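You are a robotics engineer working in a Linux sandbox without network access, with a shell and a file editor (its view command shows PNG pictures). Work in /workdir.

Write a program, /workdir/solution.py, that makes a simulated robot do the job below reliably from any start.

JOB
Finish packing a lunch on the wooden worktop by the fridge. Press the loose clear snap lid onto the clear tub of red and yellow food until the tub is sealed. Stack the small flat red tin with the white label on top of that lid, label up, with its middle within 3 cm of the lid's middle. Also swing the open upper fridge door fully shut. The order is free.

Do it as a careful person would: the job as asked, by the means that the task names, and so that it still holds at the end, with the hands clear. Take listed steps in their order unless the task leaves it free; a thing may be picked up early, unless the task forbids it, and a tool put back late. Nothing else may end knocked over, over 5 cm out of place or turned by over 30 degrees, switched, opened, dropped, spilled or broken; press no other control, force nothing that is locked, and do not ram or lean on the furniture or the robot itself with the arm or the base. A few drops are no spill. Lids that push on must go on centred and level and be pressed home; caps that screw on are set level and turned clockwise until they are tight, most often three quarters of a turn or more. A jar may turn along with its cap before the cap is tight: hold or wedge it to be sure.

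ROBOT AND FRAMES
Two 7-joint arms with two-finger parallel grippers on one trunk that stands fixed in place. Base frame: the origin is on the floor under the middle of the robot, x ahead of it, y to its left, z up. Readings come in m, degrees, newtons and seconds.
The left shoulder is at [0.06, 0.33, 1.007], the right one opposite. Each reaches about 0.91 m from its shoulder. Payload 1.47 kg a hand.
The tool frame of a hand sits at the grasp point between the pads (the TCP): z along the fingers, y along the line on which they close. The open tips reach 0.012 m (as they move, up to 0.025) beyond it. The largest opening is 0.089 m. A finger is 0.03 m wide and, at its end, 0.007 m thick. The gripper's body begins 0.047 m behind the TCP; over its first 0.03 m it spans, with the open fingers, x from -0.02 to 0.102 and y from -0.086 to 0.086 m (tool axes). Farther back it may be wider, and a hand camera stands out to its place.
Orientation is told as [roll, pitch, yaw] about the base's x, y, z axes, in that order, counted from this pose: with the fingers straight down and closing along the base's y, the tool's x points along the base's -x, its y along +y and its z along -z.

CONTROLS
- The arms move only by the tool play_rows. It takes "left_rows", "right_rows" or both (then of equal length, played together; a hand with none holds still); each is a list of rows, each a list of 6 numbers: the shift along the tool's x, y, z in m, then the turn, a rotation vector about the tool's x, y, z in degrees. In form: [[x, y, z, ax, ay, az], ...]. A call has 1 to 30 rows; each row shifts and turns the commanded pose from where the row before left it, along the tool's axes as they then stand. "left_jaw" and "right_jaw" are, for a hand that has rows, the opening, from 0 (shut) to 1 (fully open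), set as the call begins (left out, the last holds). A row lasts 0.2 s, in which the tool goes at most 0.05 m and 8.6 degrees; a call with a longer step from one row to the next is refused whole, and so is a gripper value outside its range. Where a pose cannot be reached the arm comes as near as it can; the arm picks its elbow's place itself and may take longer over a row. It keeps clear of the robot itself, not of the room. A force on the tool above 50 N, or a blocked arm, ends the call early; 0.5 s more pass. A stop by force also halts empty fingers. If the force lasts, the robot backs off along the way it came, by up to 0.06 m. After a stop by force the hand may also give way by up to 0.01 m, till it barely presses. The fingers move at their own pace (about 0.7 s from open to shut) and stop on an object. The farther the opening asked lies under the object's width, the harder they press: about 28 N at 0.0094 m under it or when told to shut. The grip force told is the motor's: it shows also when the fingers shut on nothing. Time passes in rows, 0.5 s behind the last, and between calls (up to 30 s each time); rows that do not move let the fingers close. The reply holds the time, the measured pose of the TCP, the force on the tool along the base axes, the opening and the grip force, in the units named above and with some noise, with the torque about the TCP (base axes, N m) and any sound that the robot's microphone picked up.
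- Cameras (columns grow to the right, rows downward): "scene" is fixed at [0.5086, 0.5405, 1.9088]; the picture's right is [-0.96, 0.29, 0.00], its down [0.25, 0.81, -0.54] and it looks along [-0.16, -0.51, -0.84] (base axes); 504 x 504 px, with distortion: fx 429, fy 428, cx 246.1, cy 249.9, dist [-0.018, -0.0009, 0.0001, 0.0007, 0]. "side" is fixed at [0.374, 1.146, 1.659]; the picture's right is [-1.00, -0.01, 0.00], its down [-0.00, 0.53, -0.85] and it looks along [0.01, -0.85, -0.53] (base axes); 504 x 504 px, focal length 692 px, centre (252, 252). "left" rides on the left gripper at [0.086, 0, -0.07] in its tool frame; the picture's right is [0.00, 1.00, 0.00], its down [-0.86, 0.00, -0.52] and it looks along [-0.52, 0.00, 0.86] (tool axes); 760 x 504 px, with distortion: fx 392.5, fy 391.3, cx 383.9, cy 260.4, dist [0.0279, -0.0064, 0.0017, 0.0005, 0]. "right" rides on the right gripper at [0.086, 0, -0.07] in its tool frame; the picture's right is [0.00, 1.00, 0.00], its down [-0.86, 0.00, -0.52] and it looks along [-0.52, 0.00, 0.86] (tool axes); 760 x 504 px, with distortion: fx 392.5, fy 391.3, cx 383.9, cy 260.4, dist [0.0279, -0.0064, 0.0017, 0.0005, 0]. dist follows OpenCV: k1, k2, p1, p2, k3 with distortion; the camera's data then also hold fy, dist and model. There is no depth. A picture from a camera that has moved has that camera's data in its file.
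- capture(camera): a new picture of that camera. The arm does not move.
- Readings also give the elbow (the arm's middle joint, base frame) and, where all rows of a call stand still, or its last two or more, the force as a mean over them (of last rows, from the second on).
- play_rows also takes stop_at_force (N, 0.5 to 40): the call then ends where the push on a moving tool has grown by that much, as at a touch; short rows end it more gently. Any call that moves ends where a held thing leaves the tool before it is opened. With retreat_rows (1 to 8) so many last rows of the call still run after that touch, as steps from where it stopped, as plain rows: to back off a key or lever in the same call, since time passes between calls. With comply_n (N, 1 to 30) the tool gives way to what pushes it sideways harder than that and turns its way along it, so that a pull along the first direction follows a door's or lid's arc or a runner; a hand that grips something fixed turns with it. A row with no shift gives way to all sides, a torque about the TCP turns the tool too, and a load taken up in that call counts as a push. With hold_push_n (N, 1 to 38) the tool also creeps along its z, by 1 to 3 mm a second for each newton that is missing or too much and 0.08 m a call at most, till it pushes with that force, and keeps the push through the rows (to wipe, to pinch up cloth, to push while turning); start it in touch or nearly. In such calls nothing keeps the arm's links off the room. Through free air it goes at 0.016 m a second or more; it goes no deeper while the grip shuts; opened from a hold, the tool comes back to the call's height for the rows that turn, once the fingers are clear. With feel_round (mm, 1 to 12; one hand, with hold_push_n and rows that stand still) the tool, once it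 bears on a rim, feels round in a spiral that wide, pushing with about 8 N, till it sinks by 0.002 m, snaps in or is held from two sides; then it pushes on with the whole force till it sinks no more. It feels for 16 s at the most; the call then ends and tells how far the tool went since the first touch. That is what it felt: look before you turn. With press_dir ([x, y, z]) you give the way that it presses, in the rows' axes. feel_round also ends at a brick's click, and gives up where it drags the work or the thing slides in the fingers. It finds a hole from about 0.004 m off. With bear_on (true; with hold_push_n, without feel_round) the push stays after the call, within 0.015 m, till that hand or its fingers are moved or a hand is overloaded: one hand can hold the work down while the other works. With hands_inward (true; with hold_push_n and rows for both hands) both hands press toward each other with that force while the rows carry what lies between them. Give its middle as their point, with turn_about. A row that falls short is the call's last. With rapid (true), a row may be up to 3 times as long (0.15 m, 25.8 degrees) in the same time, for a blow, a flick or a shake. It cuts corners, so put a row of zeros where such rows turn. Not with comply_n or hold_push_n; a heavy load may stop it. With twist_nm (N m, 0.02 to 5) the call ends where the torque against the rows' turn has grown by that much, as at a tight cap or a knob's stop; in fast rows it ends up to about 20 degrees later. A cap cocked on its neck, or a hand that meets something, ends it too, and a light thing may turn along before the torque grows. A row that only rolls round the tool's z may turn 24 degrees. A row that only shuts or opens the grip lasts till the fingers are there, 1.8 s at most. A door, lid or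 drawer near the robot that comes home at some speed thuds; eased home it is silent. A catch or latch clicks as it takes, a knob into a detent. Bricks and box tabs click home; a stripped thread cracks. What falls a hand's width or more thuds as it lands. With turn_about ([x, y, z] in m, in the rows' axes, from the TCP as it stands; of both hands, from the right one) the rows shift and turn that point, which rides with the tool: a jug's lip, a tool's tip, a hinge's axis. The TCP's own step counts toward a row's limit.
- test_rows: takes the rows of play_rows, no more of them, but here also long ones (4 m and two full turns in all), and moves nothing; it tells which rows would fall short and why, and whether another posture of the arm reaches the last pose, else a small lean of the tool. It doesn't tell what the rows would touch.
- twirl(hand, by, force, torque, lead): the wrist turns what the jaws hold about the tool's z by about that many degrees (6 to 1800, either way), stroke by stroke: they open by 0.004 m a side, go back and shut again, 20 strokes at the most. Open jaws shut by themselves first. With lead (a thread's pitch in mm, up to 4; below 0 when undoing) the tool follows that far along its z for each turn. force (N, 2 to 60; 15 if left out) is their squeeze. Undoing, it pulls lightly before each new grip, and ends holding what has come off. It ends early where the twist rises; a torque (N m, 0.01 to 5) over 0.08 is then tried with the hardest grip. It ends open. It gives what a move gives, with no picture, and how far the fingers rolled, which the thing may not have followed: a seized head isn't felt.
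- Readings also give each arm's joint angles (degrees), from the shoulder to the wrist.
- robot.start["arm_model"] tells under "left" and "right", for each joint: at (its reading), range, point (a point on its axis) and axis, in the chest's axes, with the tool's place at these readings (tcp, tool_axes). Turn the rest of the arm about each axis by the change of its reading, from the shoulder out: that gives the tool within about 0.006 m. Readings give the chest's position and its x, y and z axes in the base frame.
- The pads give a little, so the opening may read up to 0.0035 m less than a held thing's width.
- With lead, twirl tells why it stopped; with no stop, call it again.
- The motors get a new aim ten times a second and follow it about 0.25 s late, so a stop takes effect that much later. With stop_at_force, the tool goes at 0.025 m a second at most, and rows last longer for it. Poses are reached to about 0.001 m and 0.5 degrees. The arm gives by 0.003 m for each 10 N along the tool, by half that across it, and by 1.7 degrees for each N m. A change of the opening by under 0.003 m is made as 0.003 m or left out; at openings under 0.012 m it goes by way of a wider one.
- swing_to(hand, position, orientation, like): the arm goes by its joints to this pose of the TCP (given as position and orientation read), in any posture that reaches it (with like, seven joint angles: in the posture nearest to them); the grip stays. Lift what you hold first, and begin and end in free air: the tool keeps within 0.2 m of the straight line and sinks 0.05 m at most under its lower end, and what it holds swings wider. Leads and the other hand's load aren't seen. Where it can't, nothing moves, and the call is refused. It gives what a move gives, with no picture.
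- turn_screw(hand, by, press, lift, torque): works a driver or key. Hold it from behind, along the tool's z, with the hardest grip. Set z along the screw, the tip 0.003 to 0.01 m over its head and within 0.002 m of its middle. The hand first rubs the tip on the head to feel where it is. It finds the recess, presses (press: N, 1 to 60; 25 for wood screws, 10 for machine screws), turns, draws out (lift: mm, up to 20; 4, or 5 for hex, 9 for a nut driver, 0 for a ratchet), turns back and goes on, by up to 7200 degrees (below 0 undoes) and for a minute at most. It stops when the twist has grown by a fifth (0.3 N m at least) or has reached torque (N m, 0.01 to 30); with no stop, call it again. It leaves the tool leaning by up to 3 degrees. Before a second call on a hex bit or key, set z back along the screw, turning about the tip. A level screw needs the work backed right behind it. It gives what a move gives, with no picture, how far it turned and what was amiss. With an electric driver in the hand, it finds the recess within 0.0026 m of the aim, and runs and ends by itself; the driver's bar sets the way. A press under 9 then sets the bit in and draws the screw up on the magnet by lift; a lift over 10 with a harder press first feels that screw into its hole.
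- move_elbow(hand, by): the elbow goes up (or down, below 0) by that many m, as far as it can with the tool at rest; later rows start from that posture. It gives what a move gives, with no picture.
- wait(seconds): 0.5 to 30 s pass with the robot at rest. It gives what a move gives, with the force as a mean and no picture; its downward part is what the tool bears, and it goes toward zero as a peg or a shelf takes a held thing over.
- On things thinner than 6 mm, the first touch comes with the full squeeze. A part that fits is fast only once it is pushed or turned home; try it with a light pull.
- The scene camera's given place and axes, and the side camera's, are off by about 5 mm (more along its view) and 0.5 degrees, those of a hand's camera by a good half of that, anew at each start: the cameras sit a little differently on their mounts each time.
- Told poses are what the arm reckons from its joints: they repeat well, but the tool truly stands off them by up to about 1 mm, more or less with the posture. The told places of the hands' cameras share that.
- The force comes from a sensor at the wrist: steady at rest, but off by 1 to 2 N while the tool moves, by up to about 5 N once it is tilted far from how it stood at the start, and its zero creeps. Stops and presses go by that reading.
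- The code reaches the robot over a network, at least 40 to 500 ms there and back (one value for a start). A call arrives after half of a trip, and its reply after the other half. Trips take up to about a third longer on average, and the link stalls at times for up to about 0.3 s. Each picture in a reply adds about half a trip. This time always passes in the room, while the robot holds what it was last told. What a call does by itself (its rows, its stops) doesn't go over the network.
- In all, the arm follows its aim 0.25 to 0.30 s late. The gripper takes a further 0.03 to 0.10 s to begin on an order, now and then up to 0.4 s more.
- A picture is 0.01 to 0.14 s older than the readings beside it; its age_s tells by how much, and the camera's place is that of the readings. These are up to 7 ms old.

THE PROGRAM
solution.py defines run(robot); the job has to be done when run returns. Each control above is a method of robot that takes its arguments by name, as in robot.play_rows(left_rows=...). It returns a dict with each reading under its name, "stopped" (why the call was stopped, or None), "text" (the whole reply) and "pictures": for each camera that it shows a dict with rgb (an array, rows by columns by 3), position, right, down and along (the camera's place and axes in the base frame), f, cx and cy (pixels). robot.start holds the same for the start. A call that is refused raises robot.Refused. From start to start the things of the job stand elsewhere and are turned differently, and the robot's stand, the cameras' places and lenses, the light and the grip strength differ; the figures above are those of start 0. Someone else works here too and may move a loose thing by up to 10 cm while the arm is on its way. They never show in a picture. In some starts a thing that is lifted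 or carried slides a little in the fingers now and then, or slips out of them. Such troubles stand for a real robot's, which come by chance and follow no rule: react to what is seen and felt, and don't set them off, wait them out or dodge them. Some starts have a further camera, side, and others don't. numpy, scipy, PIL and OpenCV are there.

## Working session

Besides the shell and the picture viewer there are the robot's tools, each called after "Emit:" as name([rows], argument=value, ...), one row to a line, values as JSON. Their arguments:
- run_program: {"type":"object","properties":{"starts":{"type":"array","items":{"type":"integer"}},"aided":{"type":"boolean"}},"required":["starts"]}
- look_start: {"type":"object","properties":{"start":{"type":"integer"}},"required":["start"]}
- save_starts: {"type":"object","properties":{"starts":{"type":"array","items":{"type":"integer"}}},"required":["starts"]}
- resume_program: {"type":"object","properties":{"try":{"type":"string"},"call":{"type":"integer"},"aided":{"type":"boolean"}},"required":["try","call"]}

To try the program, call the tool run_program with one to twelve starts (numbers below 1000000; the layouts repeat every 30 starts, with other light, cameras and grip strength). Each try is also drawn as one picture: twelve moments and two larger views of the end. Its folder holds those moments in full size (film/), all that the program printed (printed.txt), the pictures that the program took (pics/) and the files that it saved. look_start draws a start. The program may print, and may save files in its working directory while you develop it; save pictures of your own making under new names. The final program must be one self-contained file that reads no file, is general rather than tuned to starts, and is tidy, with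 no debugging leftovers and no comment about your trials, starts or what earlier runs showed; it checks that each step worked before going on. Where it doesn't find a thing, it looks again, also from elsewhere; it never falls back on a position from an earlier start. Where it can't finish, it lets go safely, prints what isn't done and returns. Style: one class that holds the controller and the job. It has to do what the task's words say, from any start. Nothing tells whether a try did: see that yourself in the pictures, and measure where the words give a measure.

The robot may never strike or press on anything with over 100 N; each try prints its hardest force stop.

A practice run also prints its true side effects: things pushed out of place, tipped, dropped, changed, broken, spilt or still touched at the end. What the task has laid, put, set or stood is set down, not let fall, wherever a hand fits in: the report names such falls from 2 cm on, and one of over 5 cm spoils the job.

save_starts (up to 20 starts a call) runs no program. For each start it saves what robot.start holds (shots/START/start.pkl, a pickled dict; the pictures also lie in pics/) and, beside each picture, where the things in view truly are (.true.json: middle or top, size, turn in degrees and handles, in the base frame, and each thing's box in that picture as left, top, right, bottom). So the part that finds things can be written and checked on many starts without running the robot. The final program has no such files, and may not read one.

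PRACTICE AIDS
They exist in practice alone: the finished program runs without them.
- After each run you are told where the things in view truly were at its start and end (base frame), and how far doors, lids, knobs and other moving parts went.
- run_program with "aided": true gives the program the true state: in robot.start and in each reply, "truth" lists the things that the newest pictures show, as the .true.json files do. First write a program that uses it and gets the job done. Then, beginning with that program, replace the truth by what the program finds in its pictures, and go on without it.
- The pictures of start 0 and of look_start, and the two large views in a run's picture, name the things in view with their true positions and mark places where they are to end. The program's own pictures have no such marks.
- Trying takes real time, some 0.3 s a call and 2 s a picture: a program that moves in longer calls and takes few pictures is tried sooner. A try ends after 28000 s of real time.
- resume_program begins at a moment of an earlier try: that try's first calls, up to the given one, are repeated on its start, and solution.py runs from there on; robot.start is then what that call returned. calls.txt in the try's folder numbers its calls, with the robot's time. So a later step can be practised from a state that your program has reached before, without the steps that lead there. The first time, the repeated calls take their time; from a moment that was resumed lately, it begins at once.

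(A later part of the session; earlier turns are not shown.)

```bash
cd /workdir && cat src/a_head.py src/b_arm.py
```

```text
"""Seal the food tub, stack the tin on it and shut the upper fridge door.

The lid is wider than the jaws, so both hands squeeze it between their
fingertips and lay it on the tub; one fingertip then rubs it into its seat
and presses it home.
Lengths are in metres and angles in degrees; poses are 4 x 4 matrices.
"""
import itertools

import cv2
import numpy as np
from scipy.ndimage import map_coordinates
from scipy.optimize import least_squares
from scipy.spatial.transform import Rotation

HANDS = ("left", "right")
SIDE = {"left": 1, "right": -1}
UP = np.array([0.0, 0.0, 1.0])
DOWN = np.diag([1.0, -1.0, -1.0])
CAMERA_MOUNT = np.array([0.086, 0.0, -0.07])
OPENING = 0.089
COLUMN_SPHERES, FINGER_SPHERES = 6, 14    # the first and the last of those that cover an arm
ELBOW_UP = np.array([0.0, 10.0, 0.0, 90.0, 0.0, 80.0, 0.0])
TUCKED = (-33, 0, 95, 0, 118)             # the five middle joints, with the hand close to the shoulder
# The joint angles at which a route may turn a corner; beyond them, the robot may choose another posture.
CORNER_RANGE = (-150, -42, -45, 25, -70, 20, -160), (150, 80, 45, 150, 70, 140, 160)

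# Length, width and height of the things.
SIZE = {
    "lid": (0.180, 0.124, 0.0094),
    "tub": (0.171, 0.118, 0.053),
    "tin": (0.066, 0.046, 0.026),
    "roll": (0.160, 0.050, 0.045),
    "caddy": (0.128, 0.128, 0.074),
}

# What the cameras look for: half length and half width of an outline, its
# corner radius, its level above the thing's foot, and the mix of log red,
# green and blue that is greater inside it than around it.
WARM, PALE, GREEN, BLUE, WOOD = (1, 0, -1), (-1, 0, 1), (-1, 1, 0), (0, 0, 1), (1.5, 0, -1)
OUTLINE = {
    "worktop": (0.2063, 0.3232, 0.03, -0.0007, WOOD),
    "lid": (0.0899, 0.0620, 0.03, 0.008, PALE),
    "tub": (0.0807, 0.0554, 0.025, 0.030, WARM),      # the food's surface
    "tin": (0.0293, 0.0206, 0.005, 0.025, BLUE),      # the label
    "roll": (0.080, 0.026, 0.008, 0.024, GREEN),
    "caddy": (0.064, 0.064, 0.025, 0.072, WARM),      # its lid
}
# Seeking an outline: the grid's cell, the mix of colours and the least score that counts.
SEARCH = {
    "worktop": (0.006, WOOD, 0.15),
    "lid": (0.003, (-0.8, 0, 1), 0.25),
    "tub": (0.003, WARM, 0.3),
    "tin": (0.001, BLUE, 0.2),
    "roll": (0.003, GREEN, 0.5),
    "caddy": (0.003, WARM, 0.25),
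}
LEAST_SCORE = {name: score for name, (_, _, score) in SEARCH.items()}
# Sets of views over the worktop: the spot looked at, the camera's side and its slant.
SURVEY_VIEWS = [
    [(-0.035, -0.01, 180, 22), (-0.035, -0.01, 270, 16), (-0.035, -0.01, 0, 4)],
    [(-0.05, 0.15, 180, 12), (-0.05, 0.12, 0, 0), (-0.05, -0.15, 150, 20), (-0.05, -0.12, 60, 10)],
]

# The furniture's spans in the worktop's frame: origin in the middle of its
# top, x from the front edge toward the hob, y away from the fridge.
WORKTOP_HEIGHT = 0.9
WORKTOP = ((-0.207, 0.207), (-0.324, 0.324), (-0.9, 0.0))
FURNITURE = [
    ((-0.41, 0.4), (-1.07, -0.394), (-0.9, 1.0)),      # fridge
    ((0.20, 0.7), (-0.4, 0.6), (-0.9, 0.14)),          # hob and grill
    ((-1.7, -0.955), (-0.59, 1.2), (-0.9, 0.02)),      # counter behind the robot
    ((-1.7, -1.055), (-0.59, 1.2), (0.0, 1.3)),        # what stands on it and hangs over it
]
HINGE = (-0.387, -1.0025)
AJAR = 16                 # up to this angle, the door is not told from a shut one by sight
DOOR_VIEWS = [(55, 0.75, 55), (62, 0.85, 42)]     # the camera's side, distance and slant
# The door in its own frame: x from the hinge to the free edge, y outward.
DOOR_WIDTH, DOOR_FACE, DOOR_BOTTOM = 0.582, 0.02, -0.212
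DOOR = [
    ((0.0, DOOR_WIDTH), (-0.05, DOOR_FACE), (DOOR_BOTTOM, 0.95)),
    ((0.03, 0.55), (-0.16, -0.05), (DOOR_BOTTOM, 0.95)),     # shelves
    ((0.528, 0.558), (DOOR_FACE, 0.088), (-0.15, 0.2)),      # handle
]

# Holding the lid: the left hand is a fork with two contacts, the right one is shut.
LID_JAWS = {"left": 0.045, "right": 0.0}
LID_WAYS = {  # the wrist's lean along and across the squeeze, and the camera's side
    "left": list(itertools.product(((0, 0), (6, 0)), (0, 180))),
    "right": list(itertools.product(itertools.product((-3, -11, -19), (-35, -22, -10, 0, 10, 22, 35)), (90, 270))),
}
SEAT_HEIGHT = 0.0488      # of the lid's lower edge, lying loose on the tub
CARRY_HEIGHT = 0.085
SQUEEZE, PRESS = 11.0, 47.0
GIVE = 0.0004             # of an arm, per newton
TWIST_GIVE = 2.0          # of a wrist, per newton metre
NEARBY = sorted(itertools.product(np.arange(-0.16, 0.17, 0.02), repeat=2), key=np.linalg.norm)
TIN_PLAY = 0.012          # how much wider than the tin the jaws open


def shift(x=0.0, y=0.0, z=0.0):
    pose = np.eye(4)
    pose[:3, 3] = x, y, z
    return pose


def turn(axis, degrees):
    pose = np.eye(4)
    pose[:3, :3] = Rotation.from_euler(axis, degrees, degrees=True).as_matrix()
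    return pose


def flat(x, y, z, yaw):
    return shift(x, y, z) @ turn("z", yaw)


def yaw_of(pose):
    return np.degrees(np.arctan2(pose[..., 1, 0], pose[..., 0, 0]))


def heading(degrees):
    return np.array([np.cos(np.radians(degrees)), np.sin(np.radians(degrees))])


def wrap(degrees, period=360.0):
    return (degrees + period / 2) % period - period / 2


def apply(pose, points):
    return np.asarray(points) @ pose[:3, :3].T + pose[:3, 3]


def tool_pose(numbers):
    """Poses from (x, y, z, the wrist's lean toward x and y, the camera's side)."""
    numbers = np.asarray(numbers, float)
    rows = numbers.reshape(-1, 6)
    lean = Rotation.from_rotvec(np.c_[-rows[:, 4], rows[:, 3], 0 * rows[:, 3]], degrees=True)
    roll = Rotation.from_rotvec(np.outer(rows[:, 5], UP), degrees=True)
    poses = np.tile(np.eye(4), (len(rows), 1, 1))
    poses[:, :3, :3] = (lean * roll).as_matrix() @ DOWN
    poses[:, :3, 3] = rows[:, :3]
    return poses.reshape(numbers.shape[:-1] + (4, 4))


def tool_numbers(pose):
    """The inverse of tool_pose, for one pose."""
    wrist = -pose[:3, 2]
    side = np.hypot(*wrist[:2])
    lean = wrist[:2] / max(side, 1e-9) * np.degrees(np.arctan2(side, wrist[2]))
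    upright = np.linalg.inv(tool_pose([0, 0, 0, *lean, 0]) @ turn("x", 180)) @ pose
    return np.r_[pose[:3, 3], lean, yaw_of(upright)]


def step_between(a, b):
    """The row (shift and rotation vector in a's axes) that leads from a to b."""
    change = np.linalg.inv(a) @ b
    return np.r_[change[:3, 3], Rotation.from_matrix(change[:3, :3]).as_rotvec(degrees=True)]


def stepped(pose, row):
    change = shift(*row[:3])
    change[:3, :3] = Rotation.from_rotvec(row[3:], degrees=True).as_matrix()
    return pose @ change


def block(frame, spans):
    """A box as (pose of its middle, half sizes) from its spans in a frame."""
    spans = np.array(spans, float)
    return frame @ shift(*spans.mean(1)), np.ptp(spans, axis=1) / 2


def tip_reach(opening):
    """How far the fingertips stand beyond the TCP."""
    return float(np.interp(opening, [0, 0.03, 0.0535, 0.07, 0.08, 0.089],
                           [0.0246, 0.0246, 0.0225, 0.0192, 0.016, 0.012]))


def fingertips(opening):
    """Points that fill the fingers' ends, in the tool's frame."""
    tip, half = tip_reach(opening), opening / 2 + 0.007
    return np.mgrid[-0.015:0.015:21j, -half:half:5j, tip - 0.012:tip:9j].reshape(3, -1).T


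def raised(pose):
    """A thing's pose when it is lifted straight up for carrying."""
    return shift(z=WORKTOP_HEIGHT + CARRY_HEIGHT - pose[2, 3]) @ pose


def is_level(pose):
    return pose[2, 2] > 0.99


def is_high(pose):
    """Whether a thing's pose is on or over the tub rather than on the worktop."""
    return pose[2, 3] > WORKTOP_HEIGHT + SEAT_HEIGHT / 2


def best_of(pairs):
    """Of pairs of something and its score, the one that scores highest."""
    return max(pairs, key=lambda pair: pair[1])


def between(a, b, count):
    """Level poses from a (left out) to b, turning the shorter way."""
    return [flat(*(a[:3, 3] + share * (b[:3, 3] - a[:3, 3])), yaw_of(a) + share * wrap(yaw_of(b) - yaw_of(a)))
            for share in np.arange(1, count + 1) / count]


class Setback(Exception):
    """A step went wrong; it can be tried again after a fresh look."""


class LunchPacker:
    def __init__(self, robot):
        self.robot = robot
        self.state = dict(robot.start)
        self.heard = ""
        self.random = np.random.default_rng(0)
        self.arms = {hand: self.arm_model(hand) for hand in HANDS}
        self.mount = {camera: np.zeros(6) for camera in HANDS + ("scene",)}
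        self.worktop = None
        self.door_angle = None
        self.things = {}
        self.doubted = {}
        self.surveyed = False
        self.lid_handled = False

    # ------------------------------------------------------------ the arms

    def arm_model(self, hand):
        """Joint axes at the start, and spheres that cover each link."""
        told = self.state["arm_model"][hand]
        chest = shift(*self.state["chest position"])
        chest[:3, :3] = np.array(self.state["chest axes"]).T
        point = apply(chest, told["point"])
        axis = np.array(told["axis"]) @ chest[:3, :3].T
        axis /= np.linalg.norm(axis, axis=1, keepdims=True)
        tool = shift(*told["tcp"])
        tool[:3, :3] = np.array(told["tool_axes"]).T
        tool = chest @ tool
        fore = axis[4] * np.sign(axis[4] @ (point[4] - point[3]))
        upper = point[2] - point[1]
        out = SIDE[hand] * axis     # the arms are mirror images
        capsules = [  # link, both ends, radius, number of spheres
            (0, point[0] - 0.25 * UP, point[0], 0.068, 4),
            (1, point[1] + 0.04 * out[1], point[1] - 0.07 * out[1], 0.075, 2),
            (2, point[1] + 0.25 * upper - 0.04 * out[1], point[1] + 0.5 * upper, 0.062, 2),
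            (3, point[1] + 0.7 * upper, (point[2] + point[3]) / 2 - 0.01 * out[3], 0.064, 2),
            (4, point[3] + 0.07 * out[3], point[4] - 0.25 * fore + 0.06 * out[3], 0.052, 3),
            (5, point[4] - 0.25 * fore, point[4] - 0.16 * fore, 0.052, 2),
            (5, point[4] - 0.1 * fore + 0.03 * out[5], point[4] + 0.065 * out[5], 0.048, 3),
            (6, point[4], apply(tool, [0, 0, -0.247]), 0.052, 2),
            (7, apply(tool, [0, 0, -0.2]), apply(tool, [0, 0, -0.12]), 0.044, 3),
        ]
        spheres = [(link, *centre, radius + 0.012) for link, a, b, radius, count in capsules
                   for centre in np.linspace(a, b, count)]
        for *centre, radius in [(0, 0.025, -0.085, 0.033), (0, -0.025, -0.085, 0.033),
                                (0.086, 0, -0.078, 0.025), (0.055, 0, -0.11, 0.018),
                                (-0.05, 0.022, -0.115, 0.027), (-0.05, -0.022, -0.115, 0.027)]:
            spheres.append((7, *apply(tool, centre), radius + 0.005))
        spheres = np.array(spheres)
        return dict(at=np.array(told["at"], float), limits=np.array(told["range"], float),
                    point=point, axis=axis, tool=tool, link=spheres[:, 0].astype(int),
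                    centre=spheres[:, 1:4], radius=spheres[:, 4])

    def links(self, hand, joints):
        """How each link has moved since the start: N x 8 poses for N postures."""
        arm = self.arms[hand]
        angles = np.radians(joints - arm["at"])
        own = np.tile(np.eye(4), angles.shape + (1, 1))
        spin = Rotation.from_rotvec((angles[..., None] * arm["axis"]).reshape(-1, 3))
        own[..., :3, :3] = spin.as_matrix().reshape(angles.shape + (3, 3))
        own[..., :3, 3] = arm["point"] - np.einsum("njab,jb->nja", own[..., :3, :3], arm["point"])
        moved = [np.broadcast_to(np.eye(4), (len(joints), 4, 4))]
        for joint in range(7):
            moved.append(moved[-1] @ own[:, joint])
        return np.stack(moved, 1)

    def follow(self, hand, joints, paths):
        """Postures along N x K poses, and which of the N paths the arm can follow."""
        arm = self.arms[hand]
        joints = np.broadcast_to(joints, (len(paths), 7))
        low, high = arm["limits"].T
        postures, able = [], np.ones(len(paths), bool)
        for goal in paths.transpose(1, 0, 2, 3):
            for _ in range(4):
                moved = self.links(hand, joints)
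                tool = moved[:, 7] @ arm["tool"]
                spin = Rotation.from_matrix(goal[:, :3, :3] @ tool[:, :3, :3].transpose(0, 2, 1))
                error = np.c_[goal[:, :3, 3] - tool[:, :3, 3], 0.3 * spin.as_rotvec()]
                axis = np.einsum("njab,jb->nja", moved[:, :7, :3, :3], arm["axis"])
                point = np.einsum("njab,jb->nja", moved[:, :7, :3, :3], arm["point"]) + moved[:, :7, :3, 3]
                lever = np.concatenate([np.cross(axis, tool[:, None, :3, 3] - point), 0.3 * axis], 2)
                change = np.degrees(lever @ np.linalg.solve(
                    lever.transpose(0, 2, 1) @ lever + 1e-4 * np.eye(6), error[..., None]))[..., 0]
                change /= np.maximum(1, np.abs(change).max(1, keepdims=True) / 20)
                joints = np.clip(joints + change, low, high)
            able &= np.linalg.norm(error, axis=1) < 0.002
            able &= np.minimum(joints - low, high - joints).min(1) > 3
            able &= np.linalg.norm(point[:, 4] - point[:, 1], axis=1) < 0.632
            postures.append(joints)
        return np.stack(postures, 1), able

    def postures(self, hand, paths):
        """As follow, but beginning in the elbow-up posture at each path's first pose."""
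        arm = self.arms[hand]
        first = paths[:, 0]
        joints = np.tile(ELBOW_UP, (len(paths), 1))
        start = (self.links(hand, joints)[:, 7] @ arm["tool"])[:, :2, 3] - arm["point"][0, :2]
        end = (first @ shift(z=-0.3))[:, :2, 3] - arm["point"][0, :2]
        swing = np.degrees(np.arctan2(end[:, 1], end[:, 0]) - np.arctan2(start[:, 1], start[:, 0]))
        joints[:, 0] += wrap(swing) * np.sign(arm["axis"][0, 2])
        tool = self.links(hand, joints)[:, 7] @ arm["tool"]
        lead = np.array([tool_pose(np.r_[tool_numbers(goal)[:5], tool_numbers(now)[5]]) for goal, now in zip(first, tool)])
        joints = self.follow(hand, joints, np.repeat(lead[:, None], 3, 1))[0][:, -1]
        roll = yaw_of(np.linalg.inv(lead) @ first) * np.sign(arm["axis"][6] @ arm["tool"][:3, 2])
        joints[:, 6] = wrap(joints[:, 6] + roll)
        return self.follow(hand, joints, paths)

    def body(self, hand, postures, opening):
        """Spheres (x, y, z, radius) that cover the arm, its fingers last."""
        arm = self.arms[hand]
        moved = self.links(hand, postures.reshape(-1, 7))
        half, tip = opening / 2, tip_reach(opening)
        fingers = np.array([(x, side * (half + out), z, radius) for side in (-1, 1) for x, out, z, radius in [
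            (0, 0.014, tip - 0.072, 0.026), (0, 0.008, tip - 0.043, 0.019),
            (-0.008, 0.004, tip - 0.022, 0.01), (0.008, 0.004, tip - 0.022, 0.01),
            (-0.01, 0.003, tip - 0.005, 0.007), (0, 0.003, tip - 0.005, 0.007),
            (0.01, 0.003, tip - 0.005, 0.007)]])
        link = np.r_[arm["link"], [7] * len(fingers)]
        centre = np.r_[arm["centre"], apply(arm["tool"], fingers[:, :3])]
        moved = moved[:, link]
        centre = np.einsum("nsab,sb->nsa", moved[..., :3, :3], centre) + moved[..., :3, 3]
        radius = np.broadcast_to(np.r_[arm["radius"], fingers[:, 3]], centre.shape[:2])
        return np.dstack([centre, radius]).reshape(postures.shape[:-1] + (-1, 4))

    def body_now(self, hand):
        return self.body(hand, self.joints(hand), self.state[hand + "_opening"])

    def door_frame(self, angle):
        """The door's frame; its y axis points out of the outer face."""
        return self.worktop @ flat(*HINGE, 0, 90 + angle)

    def obstacles(self, without=(), only=None):
        boxes = [("furniture", block(self.worktop, spans)) for spans in FURNITURE]
        boxes.append(("worktop", block(self.worktop, WORKTOP)))
        if self.door_angle is not None:
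            boxes += [("door", block(self.door_frame(self.door_angle), spans)) for spans in DOOR]
        boxes += [(name, (pose @ shift(z=SIZE[name][2] / 2), np.array(SIZE[name]) / 2))
                  for name, pose in self.things.items()]
        return [box for name, box in boxes if name not in without and only in (None, name)]

    @staticmethod
    def room_gap(body, boxes, first=COLUMN_SPHERES):
        """The least distance between the boxes and a body's spheres, by default from its upper arm on."""
        body = body[..., first:, :]
        gap = np.full(body.shape[:-1], np.inf)
        for pose, half in boxes:
            out = np.abs((body[..., :3] - pose[:3, 3]) @ pose[:3, :3]) - half
            gap = np.minimum(gap, np.linalg.norm(np.maximum(out, 0), axis=-1) + np.minimum(out.max(-1), 0))
        return (gap - body[..., 3]).min(-1)

    @staticmethod
    def body_gap(a, b):
        """The least distance between two bodies."""
        square = ((a[..., :, None, :3] ** 2).sum(-1) + (b[..., None, :, :3] ** 2).sum(-1)
                  - 2 * a[..., :3] @ np.swapaxes(b[..., :3], -1, -2))
        return (np.sqrt(np.maximum(square, 0)) - a[..., :, None, 3] - b[..., None, :, 3]).min((-1, -2))

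    def own_gap(self, hand, body):
        """The least distance from a hand to its own arm's column and upper arm."""
        link = self.arms[hand]["link"]
        return self.body_gap(body[..., :np.sum(link <= 2), :], body[..., np.sum(link <= 5):, :])

    # -------------------------------------------------------------- moving

    def pose(self, hand):
        pose = shift(*self.state[hand + "_position"])
        spin = Rotation.from_euler("xyz", self.state[hand + "_orientation"], degrees=True)
        pose[:3, :3] = spin.as_matrix() @ np.diag([-1.0, 1.0, -1.0])
        return pose

    def joints(self, hand):
        return np.array(self.state[hand + "_joint angles"], float)

    def force(self, hand):
        return np.array(self.state[hand + "_contact_force"], float)

    def call(self, control, **arguments):
        """Runs a control, keeps its readings and tells why it stopped, if it did."""
        reply = getattr(self.robot, control)(**arguments)
        self.state.update(reply)
        self.heard += str(reply.get("heard") or "")
        return reply["stopped"]

    def move(self, paths, stride=0.04, jaws=None, rest=1, **options):
        """Takes each hand through its list of poses, the hands keeping step."""
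        last = {hand: self.pose(hand) for hand in paths}
        rows = {hand: [] for hand in paths}
        for goals in zip(*paths.values()):
            steps = [step_between(last[hand], goal) for hand, goal in zip(paths, goals)]
            count = max(max(np.linalg.norm(step[:3]) / stride, np.linalg.norm(step[3:]) / 8) for step in steps)
            count = max(1, int(np.ceil(count)))
            for hand, step in zip(paths, steps):
                way = [stepped(last[hand], step * k / count) for k in range(count + 1)]
                rows[hand] += [step_between(a, b).tolist() for a, b in zip(way, way[1:])]
                last[hand] = way[-1]
        for hand in paths:
            rows[hand] += [[0.0] * 6] * rest
        options.update({hand + "_jaw": float(opening / OPENING) for hand, opening in (jaws or {}).items()})
        for first in range(0, len(rows[hand]), 30):
            stopped = self.call("play_rows", **options,
                                **{hand + "_rows": rows[hand][first:first + 30] for hand in paths})
            if stopped:
                return stopped
        return None

    def set_jaw(self, hand, opening):
        if abs(self.state[hand + "_opening"] - opening) > 0.002:
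            self.move({hand: [self.pose(hand)]}, jaws={hand: opening}, rest=4)

    def feel_way(self, paths):
        """Moves slowly and stops at a touch; tells why it stopped, if it did."""
        return self.move(paths, stride=0.005, stop_at_force=5)

    def lower(self, hand, free, further):
        """Lowers a hand through free air and then on until it touches; tells whether it did."""
        if free:
            self.move({hand: [shift(z=-free) @ self.pose(hand)]}, stride=0.015)
        return bool(self.move({hand: [shift(z=-further) @ self.pose(hand)]}, stride=0.004, stop_at_force=3))

    def find_route(self, hand, goal):
        """Postures that lead to the posture `goal`, clear of the room and the other arm; or None.

        Two corners are varied at random, about the best so far and about the tucked-in arm.
        What the arm is close to at either end of the way, it may pass closely near that end alone.
        """
        other, boxes = self.body_now(HANDS[hand == "left"]), self.obstacles()
        opening = self.state[hand + "_opening"]

        def gaps(body):
            return np.stack([self.room_gap(body, [box]) for box in boxes]
                            + [self.body_gap(body, other) + 0.015, self.own_gap(hand, body) + 0.02], -1)

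        best, best_merit, clear = np.linspace(self.joints(hand), goal, 4), -np.inf, False
        ends = self.body(hand, best[[0, -1]], opening)
        tucked = np.c_[best[[0, -1], 0] + best[[0, -1], 2], [TUCKED] * 2, best[1:3, 6]]
        for spread in (0, 10, 25, 25, 10, 40, 25, 10, 5):
            corners = np.repeat(best[None], 100 if spread else 1, 0)
            if spread:
                corners[70:, 1:3] = tucked
                noise = self.random.normal(0, spread, (100, 2, 7)) * [1, 1, 0.3, 1, 0.5, 1, 1]
                corners[:, 1:3] = np.clip(corners[:, 1:3] + noise, *CORNER_RANGE)
            ways = np.linspace(corners[:, :-1], corners[:, 1:], 14, axis=2).reshape(len(corners), -1, 7)
            body = self.body(hand, ways, opening)
            away = np.linalg.norm(body[:, :, None, :, :3] - ends[..., :3], axis=-1).max(-1, keepdims=True)
            gap, wanted = gaps(body), np.minimum((gaps(ends) - 0.002 + 0.08 * away).min(2), 0.03)
            lack = np.maximum(wanted - gap, 0).max((1, 2))
            length = np.linalg.norm(np.diff(corners, axis=1), axis=2).sum(1)
            merit = np.minimum(gap.min(2), 0.03).mean(1) - lack - 3e-5 * length
            k = merit.argmax()
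            if merit[k] > best_merit:
                best, best_merit, clear = corners[k], merit[k], np.all(gap[k] >= np.minimum(wanted[k], 0.003))
                if lack[k] == 0:
                    break
        return None if not clear else best[1:] if spread else [goal]

    def swing(self, hand, joints):
        """Goes to a posture nearby; tells why the arm stopped, if it did."""
        pose = self.links(hand, joints[None])[0, 7] @ self.arms[hand]["tool"]
        spin = Rotation.from_matrix(pose[:3, :3] @ np.diag([-1.0, 1.0, -1.0]))
        return self.call("swing_to", hand=hand, position=pose[:3, 3].tolist(), like=joints.tolist(),
                         orientation=spin.as_euler("xyz", degrees=True).tolist())

    def take_route(self, hand, route):
        """Goes along straight lines in joint space, in moderate pieces; tells whether the arm kept to them."""
        way = [self.joints(hand)]
        for corner in route:
            pieces = int(np.abs((corner - way[-1]) * [1, 1, 1, 1, 1, 1, 0.5]).max() // 50) + 1
            way.extend(np.linspace(way[-1], corner, pieces + 1)[1:])
        for before, joints in zip(way, way[1:]):
            if np.abs(self.body(hand, before, 0) - self.body(hand, self.joints(hand), 0)).max() > 0.025:
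                return False
            try:
                stopped = self.swing(hand, joints)
            except self.robot.Refused:
                return False
            if stopped:
                self.swing(hand, before)
                raise Setback(f"the {hand} arm met something on its way")
        return True

    def travel(self, hand, *goals):
        """Goes through free air to the first of the poses that can be reached; tells whether it did."""
        postures, able = self.postures(hand, np.array(goals)[:, None])
        for goal in postures[able, 0]:
            body = self.body(hand, goal, self.state[hand + "_opening"])
            if self.room_gap(body, self.obstacles()) < 0 or self.own_gap(hand, body) < -0.015:
                continue
            for _ in range(3):
                route = self.find_route(hand, goal)
                if route is None:
                    break
                if self.take_route(hand, route):
                    return True
        return False
```

```bash
cd /workdir && cat src/c_cam.py src/d_see.py
```

```text
    # ------------------------------------------------------------- cameras

    def camera_pose(self, picture, mount=None):
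        """Where a picture was taken from, with the camera's mount corrected."""
        pose = shift(*picture["position"])
        pose[:3, :3] = np.array([picture["right"], picture["down"], picture["along"]]).T
        return stepped(pose, self.mount[picture["camera"]] if mount is None else mount)

    @staticmethod
    def lens(picture):
        matrix = np.array([[picture["f"], 0, picture["cx"]],
                           [0, picture.get("fy", picture["f"]), picture["cy"]], [0, 0, 1.0]])
        return matrix, np.array(picture.get("dist", [0] * 5), float)

    def project(self, picture, points):
        """The pixels (column, row) of points; far outside for those out of view."""
        local = apply(np.linalg.inv(self.camera_pose(picture)), points)
        x, y = np.moveaxis(local[..., :2] / np.maximum(local[..., 2:], 1e-3), -1, 0)
        matrix, (k1, k2, p1, p2, k3) = self.lens(picture)
        square = np.minimum(x * x + y * y, 3.0)
        radial = 1 + square * (k1 + square * (k2 + square * k3))
        bent = np.stack([x * radial + 2 * p1 * x * y + p2 * (square + 2 * x * x),
                         y * radial + 2 * p2 * x * y + p1 * (square + 2 * y * y)], -1)
        pixels = bent * np.diag(matrix)[:2] + matrix[:2, 2]
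        pixels[local[..., 2] < 0.01] = -1e4
        return np.clip(pixels, -1e4, 1e4)

    def sample(self, picture, layer, points):
        """A layer's values where points appear; NaN where they are hidden."""
        where = np.moveaxis(self.project(picture, points), -1, 0)[::-1]
        values = map_coordinates(layer, where, order=1)
        return np.where(map_coordinates(picture["clear"], where, order=0) > 0, values, np.nan)

    def prepare(self, camera, picture):
        """Adds to a picture where the robot hides the view, and its log colours."""
        picture = dict(picture, camera=camera)
        clear = np.zeros(picture["rgb"].shape[:2], np.uint8)
        clear[3:-3, 3:-3] = 1
        inverse = np.linalg.inv(self.camera_pose(picture))
        for hand in HANDS:
            body = self.body_now(hand)
            if hand == camera:
                body = np.r_[body[:np.sum(self.arms[hand]["link"] <= 4)], body[-FINGER_SPHERES:]]
            if self.state[hand + "_grasp_force"] > 10 and self.state[hand + "_opening"] > 0.02:
                body = np.r_[body, [[*apply(self.pose(hand), [0, 0, 0.006]), 0.04]]]     # what it holds
            for (column, row), depth, radius in zip(self.project(picture, body[:, :3]),
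                                                    apply(inverse, body[:, :3])[:, 2], body[:, 3]):
                if depth > 0.03:
                    cv2.circle(clear, (int(column), int(row)), int(picture["f"] * radius / depth) + 3, 0, -1)
        picture["clear"] = clear
        picture["log"] = np.log(cv2.GaussianBlur(picture["rgb"].astype(np.float32), (0, 0), 0.7) + 10)
        return picture

    def capture(self, camera):
        return self.prepare(camera, self.robot.capture(camera=camera)["pictures"][camera])

    def glance(self, *hands):
        """Pictures from the scene camera and from these hands, as they stand."""
        return [self.capture(camera) for camera in ("scene", *hands)]

    def viewpoint(self, spot, side, distance, slant):
        """The tool pose whose camera stands on one side of a spot and looks at it.

        `slant` is the angle of the line of sight from the vertical; the spot
        appears above the picture's middle, clear of the fingers.
        """
        pose = tool_pose([0, 0, 0, *((slant - 24) * heading(side)), side])
        sight = np.r_[np.sin(np.radians(slant)) * heading(side), np.cos(np.radians(slant))]
        return shift(*(spot + distance * sight - pose[:3, :3] @ CAMERA_MOUNT)) @ pose

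    # -------------------------------------------------------------- seeing

    @staticmethod
    def layer(picture, mix):
        if mix not in picture:
            picture[mix] = picture["log"] @ np.array(mix, np.float32)
        return picture[mix]

    def over_worktop(self, points):
        return (np.abs(apply(np.linalg.inv(self.worktop), points)[..., :2]) < OUTLINE["worktop"][:2]).all(-1)

    def sight_lines(self, picture, points, radius):
        """Spheres along the line of sight to each point, from the worktop up to the tallest thing's top."""
        eye = self.camera_pose(picture)[:3, 3]
        rays, levels = points - eye, WORKTOP_HEIGHT + np.linspace(0, SIZE["caddy"][2], 16)
        return np.insert(eye + rays[:, None] * ((levels - eye[2]) / rays[:, 2:])[..., None], 3, radius, axis=2)

    def beside_wood(self, picture):
        """A picture's log colours, counted from those of the bare worktop."""
        if "wood" not in picture:
            spots = apply(self.worktop, np.mgrid[-0.19:0.19:39j, -0.3:0.3:61j, 0:0:1j].reshape(3, -1).T)
            spots = spots[self.room_gap(self.sight_lines(picture, spots, 0.015), self.obstacles(without=("worktop",)), 0) > 0]
            colours = np.stack([self.sample(picture, picture["log"][..., k], spots) for k in range(3)], 1)
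            colours = colours[np.nan_to_num(colours[:, 0], nan=np.inf) < np.log(255)]
            picture["wood"] = np.median(colours if len(colours) > 20 else picture["log"].reshape(-1, 3), axis=0)
        return picture["log"] - picture["wood"]

    def marker(self, name, picture):
        """The pixels whose colour tells a thing from the others, and the share it has of them."""
        if name == "worktop":
            colour = picture["log"] - np.median(picture["log"], axis=(0, 1))
            return (colour @ WARM > -0.2) & (colour[..., 0] > -0.3), 0.5
        colour = self.beside_wood(picture)
        light, warm, red = colour.mean(2), colour @ WARM, -(colour @ GREEN)
        if name == "tin":
            paper = cv2.morphologyEx(light, cv2.MORPH_CLOSE, np.ones((9, 9), np.uint8))
            return (paper - light > 0.3) & (paper > -0.6) & (warm < -0.15) & (np.abs(red) < 0.3), 0.06
        return {"lid": ((warm < -0.08) & (light > -0.8) & (red > -0.4), 0.7),
                "tub": ((red > 0.45) & (colour[..., 0] > -0.8), 0.15),
                "roll": (red < -0.5, 0.7),
                "caddy": ((warm > 0.25) & (red < 0.3), 0.7)}[name]

    @staticmethod
    def grid(name, reach, cell):
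        """Points at an outline's level that hold it wherever it is within reach."""
        count = int((np.hypot(*OUTLINE[name][:2]) + reach) / cell) + 6
        span = np.arange(-count, count + 1) * cell
        return np.stack(np.meshgrid(span, span, [OUTLINE[name][3]]), -1)[:, :, 0]

    def top_view(self, pictures, layers, grid):
        """The mean of the pictures' layers on a grid; zero where none of them shows it."""
        values = np.array([self.sample(picture, layer.astype(np.float32), grid)
                           for picture, layer in zip(pictures, layers)])
        return np.nansum(values, 0) / np.maximum(np.isfinite(values).sum(0), 1)

    def slopes(self, pictures, mix, grid):
        """Which way a mix of colours rises on a grid (faint slopes count little), and what is in view."""
        total = np.zeros(grid.shape, np.float32)
        for picture in pictures:
            values = self.sample(picture, self.layer(picture, mix), grid)
            slope = np.stack(np.gradient(cv2.GaussianBlur(values, (3, 3), 0)), -1)
            seen = np.isfinite(slope).all(-1, keepdims=True)
            slope = np.where(seen, slope, 0)
            size = np.linalg.norm(slope, axis=-1, keepdims=True)
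            total += np.dstack([slope * size / (size ** 2 + 0.02 ** 2), seen])
        return total / np.maximum(total[..., 2:], 1)

    def food_shift(self, pictures):
        """The least shift of the tub that accounts for the bright food that pictures show beside the lid."""
        cell, tub = 0.005, self.things["tub"]
        grid = self.grid("tub", 0.1, cell).reshape(-1, 3) + tub[:3, 3]
        sights = []
        for picture in pictures:
            colour = self.beside_wood(picture)
            red, yellow = colour @ (1, -1, 0), colour @ (0, 1, -1)
            food = ((red - 0.3 * yellow > 0.32) | (yellow - np.abs(red) > 0.23)) & (colour[..., 0] > -0.8)
            spots = grid[map_coordinates(food, self.project(picture, grid).T[::-1], order=0)]
            sights.append(self.sight_lines(picture, spots, 0.006))
        sights = np.concatenate(sights)
        sights = sights[(self.room_gap(sights, self.obstacles(only="worktop"), 0) < 0)
                        & (self.room_gap(sights, self.obstacles(without=("worktop", "lid", "tub")), 0) > 0.005)]
        length, width, _, level, _ = OUTLINE["tub"]
        spans = (-length, length), (-width, width), (0, level)
        shifts = np.mgrid[-0.1:0.1:21j, -0.1:0.1:21j].reshape(2, -1).T
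        stray = [np.sum(self.room_gap(sights, [block(shift(*offset) @ tub, spans)], 0) > 0) for offset in shifts]
        return shifts[np.argmin(np.multiply(stray, cell ** 2) + 0.0075 * np.linalg.norm(shifts, axis=1))]

    @staticmethod
    def best_match(name, slopes, plane, grid, weight):
        """Slides an outline over a map of colour slopes in a plane: its best pose and score.

        The map's third layer tells what was in view; a missing edge counts against it there.
        """
        length, width, corner, level, _ = OUTLINE[name]
        cell = grid[0, 1, 0] - grid[0, 0, 0]
        inset = 0.0012 * (name == "tin")    # its rim may show as a mere line, whose outer side must not count
        rim = int(np.hypot(length, width) / cell) + 5
        near = np.stack(np.meshgrid(*[np.arange(-rim, rim + 1) * cell] * 2), -1)
        weight, places = weight[rim:-rim, rim:-rim], grid[rim:-rim, rim:-rim] - level * UP
        bearings = np.angle(apply(plane, places) @ [1, 1j, 0], deg=True)
        best = (None, -1.0)
        for yaw in np.arange(0, 180, np.degrees(1.5 / rim)):
            out = np.abs(near @ turn("z", yaw)[:2, :2]) - [length - corner, width - corner] + inset
            distance = np.linalg.norm(np.maximum(out, 0), axis=-1) + np.minimum(out.max(-1), 0) - corner
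            template = np.stack(np.gradient(np.tanh(-distance / cell)), -1)
            size = np.linalg.norm(template, axis=-1)
            template = np.dstack([template, -0.25 * size]) / (0.75 * size.sum())
            scores = cv2.matchTemplate(slopes, template.astype(np.float32), cv2.TM_CCORR)
            if name == "worktop":           # the robot stands at one of its long sides
                scores *= np.abs(wrap(bearings - yaw, 180)) < 45
            _, score, _, (column, row) = cv2.minMaxLoc(scores * weight)
            if score > best[1]:
                best = (plane @ flat(*places[row, column], yaw), score)
        return best

    def search(self, name, pictures, middle, reach, trust=0.0, tilt=np.eye(4)):
        """The pose near `middle` at which a thing fits best, and how well (up to 1).

        `trust` is how much an outline counts where the thing's own colours are not seen in it.
        """
        cell, mix, _ = SEARCH[name]
        plane, grid = shift(*middle) @ tilt, self.grid(name, reach, cell)
        points = apply(plane, grid)
        marks, shares = zip(*[self.marker(name, picture) for picture in pictures])
        across = int(OUTLINE[name][1] / cell) * 2 - 1
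        weight = np.clip(cv2.blur(self.top_view(pictures, marks, points), (across, across)) / shares[0], trust, 1)
        if name != "worktop":
            weight *= self.over_worktop(points)
        return self.best_match(name, self.slopes(pictures, mix, points), plane, grid, weight)

    def edges(self, name, pose, picture, reach):
        """Rays to where an outline's straight sides appear, with their normals and places on it."""
        length, width, corner, level, mix = OUTLINE[name]
        along = np.linspace(-1, 1, 25)
        points = np.concatenate([np.c_[0 * along + side * length, along * (width - corner)] for side in (-1, 1)]
                                + [np.c_[along * (length - corner), 0 * along + side * width] for side in (-1, 1)])
        normals = np.repeat([[-1.0, 0, 0], [1, 0, 0], [0, -1, 0], [0, 1, 0]], len(along), 0)
        points = np.c_[points, np.full(len(points), level)]
        eye = apply(np.linalg.inv(pose), self.camera_pose(picture)[:3, 3]) - points
        offsets = np.arange(-reach, reach, 0.0004)
        lines = apply(pose, points[:, None] + offsets[:, None] * normals[:, None])
        fall = -np.gradient(self.sample(picture, self.layer(picture, mix), lines), axis=1)
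        usable = np.isfinite(fall).all(1) & (eye[:, 2] > 0.03)
        if name in ("tub", "worktop"):  # not where the wall or the side is seen, too
            usable &= (eye * normals).sum(1) < 0.05 * eye[:, 2]
        fall = np.nan_to_num(fall)
        peak = fall.argmax(1)
        weight = np.maximum(fall - 0.5 * fall.max(1, keepdims=True), 0)
        weight *= np.abs(np.arange(len(offsets)) - peak[:, None]) <= 5
        usable &= (fall.max(1) > 0.008) & (peak > 1) & (peak < len(offsets) - 2)
        found = points + (weight @ offsets / np.maximum(weight.sum(1), 1e-9))[:, None] * normals
        rays = apply(np.linalg.inv(self.camera_pose(picture)) @ pose, found[usable])
        return rays, normals[usable], points[usable]

    def refine(self, poses, pictures, calibrate=None):
        """Fits the outlines of several things to the pictures, and one camera's mount with them.

        Returns their poses and, for each, the share of its outline that was confirmed.
        """
        names, poses = list(poses), dict(poses)
        for reach in (0.012, 0.006, 0.0035):
            found = [(k, picture, *self.edges(name, poses[name], picture, reach))
                     for k, name in enumerate(names) for picture in pictures]

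            def misfits(values):
                moves = values[6:].reshape(-1, 4)
                inverse = [np.linalg.inv(poses[name] @ flat(x, y, 0, yaw)) for name, (x, y, yaw, _) in zip(names, moves)]
                eyes = {id(picture): self.camera_pose(picture, values[:6] if picture["camera"] == calibrate else None)
                        for picture in pictures}
                gaps = []
                for k, picture, rays, normals, points in found:
                    eye = inverse[k] @ eyes[id(picture)]
                    sight = rays @ eye[:3, :3].T
                    hits = eye[:3, 3] + sight * ((points[:, 2] - eye[2, 3]) / sight[:, 2])[:, None]
                    gaps.append(((hits - points) * normals).sum(1) - moves[k, 3])
                return gaps

            def residuals(values):
                gaps = np.concatenate(misfits(values)) / (reach / 7)
                prior = np.r_[[0.003] * 3, [0.35] * 3, [0.02, 0.02, 10, 0.0003] * len(names)]
                return np.r_[0.4 * np.sign(gaps) * np.sqrt(np.log1p(gaps ** 2)), values / prior]

            first = np.r_[self.mount.get(calibrate, np.zeros(6)), np.zeros(4 * len(names))]
            values = least_squares(residuals, first, x_scale="jac", max_nfev=15).x
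            gaps = misfits(values)
            for name, (x, y, yaw, _) in zip(names, values[6:].reshape(-1, 4)):
                poses[name] = poses[name] @ flat(x, y, 0, yaw)
            if calibrate:
                self.mount[calibrate] = values[:6]
        confirmed = {name: set() for name in names}
        for (k, _, _, _, points), gap in zip(found, gaps):
            confirmed[names[k]] |= {tuple(point[:2]) for point in points[np.abs(gap) < 0.0012]}
        return poses, {name: len(points) / 100 for name, points in confirmed.items()}
```

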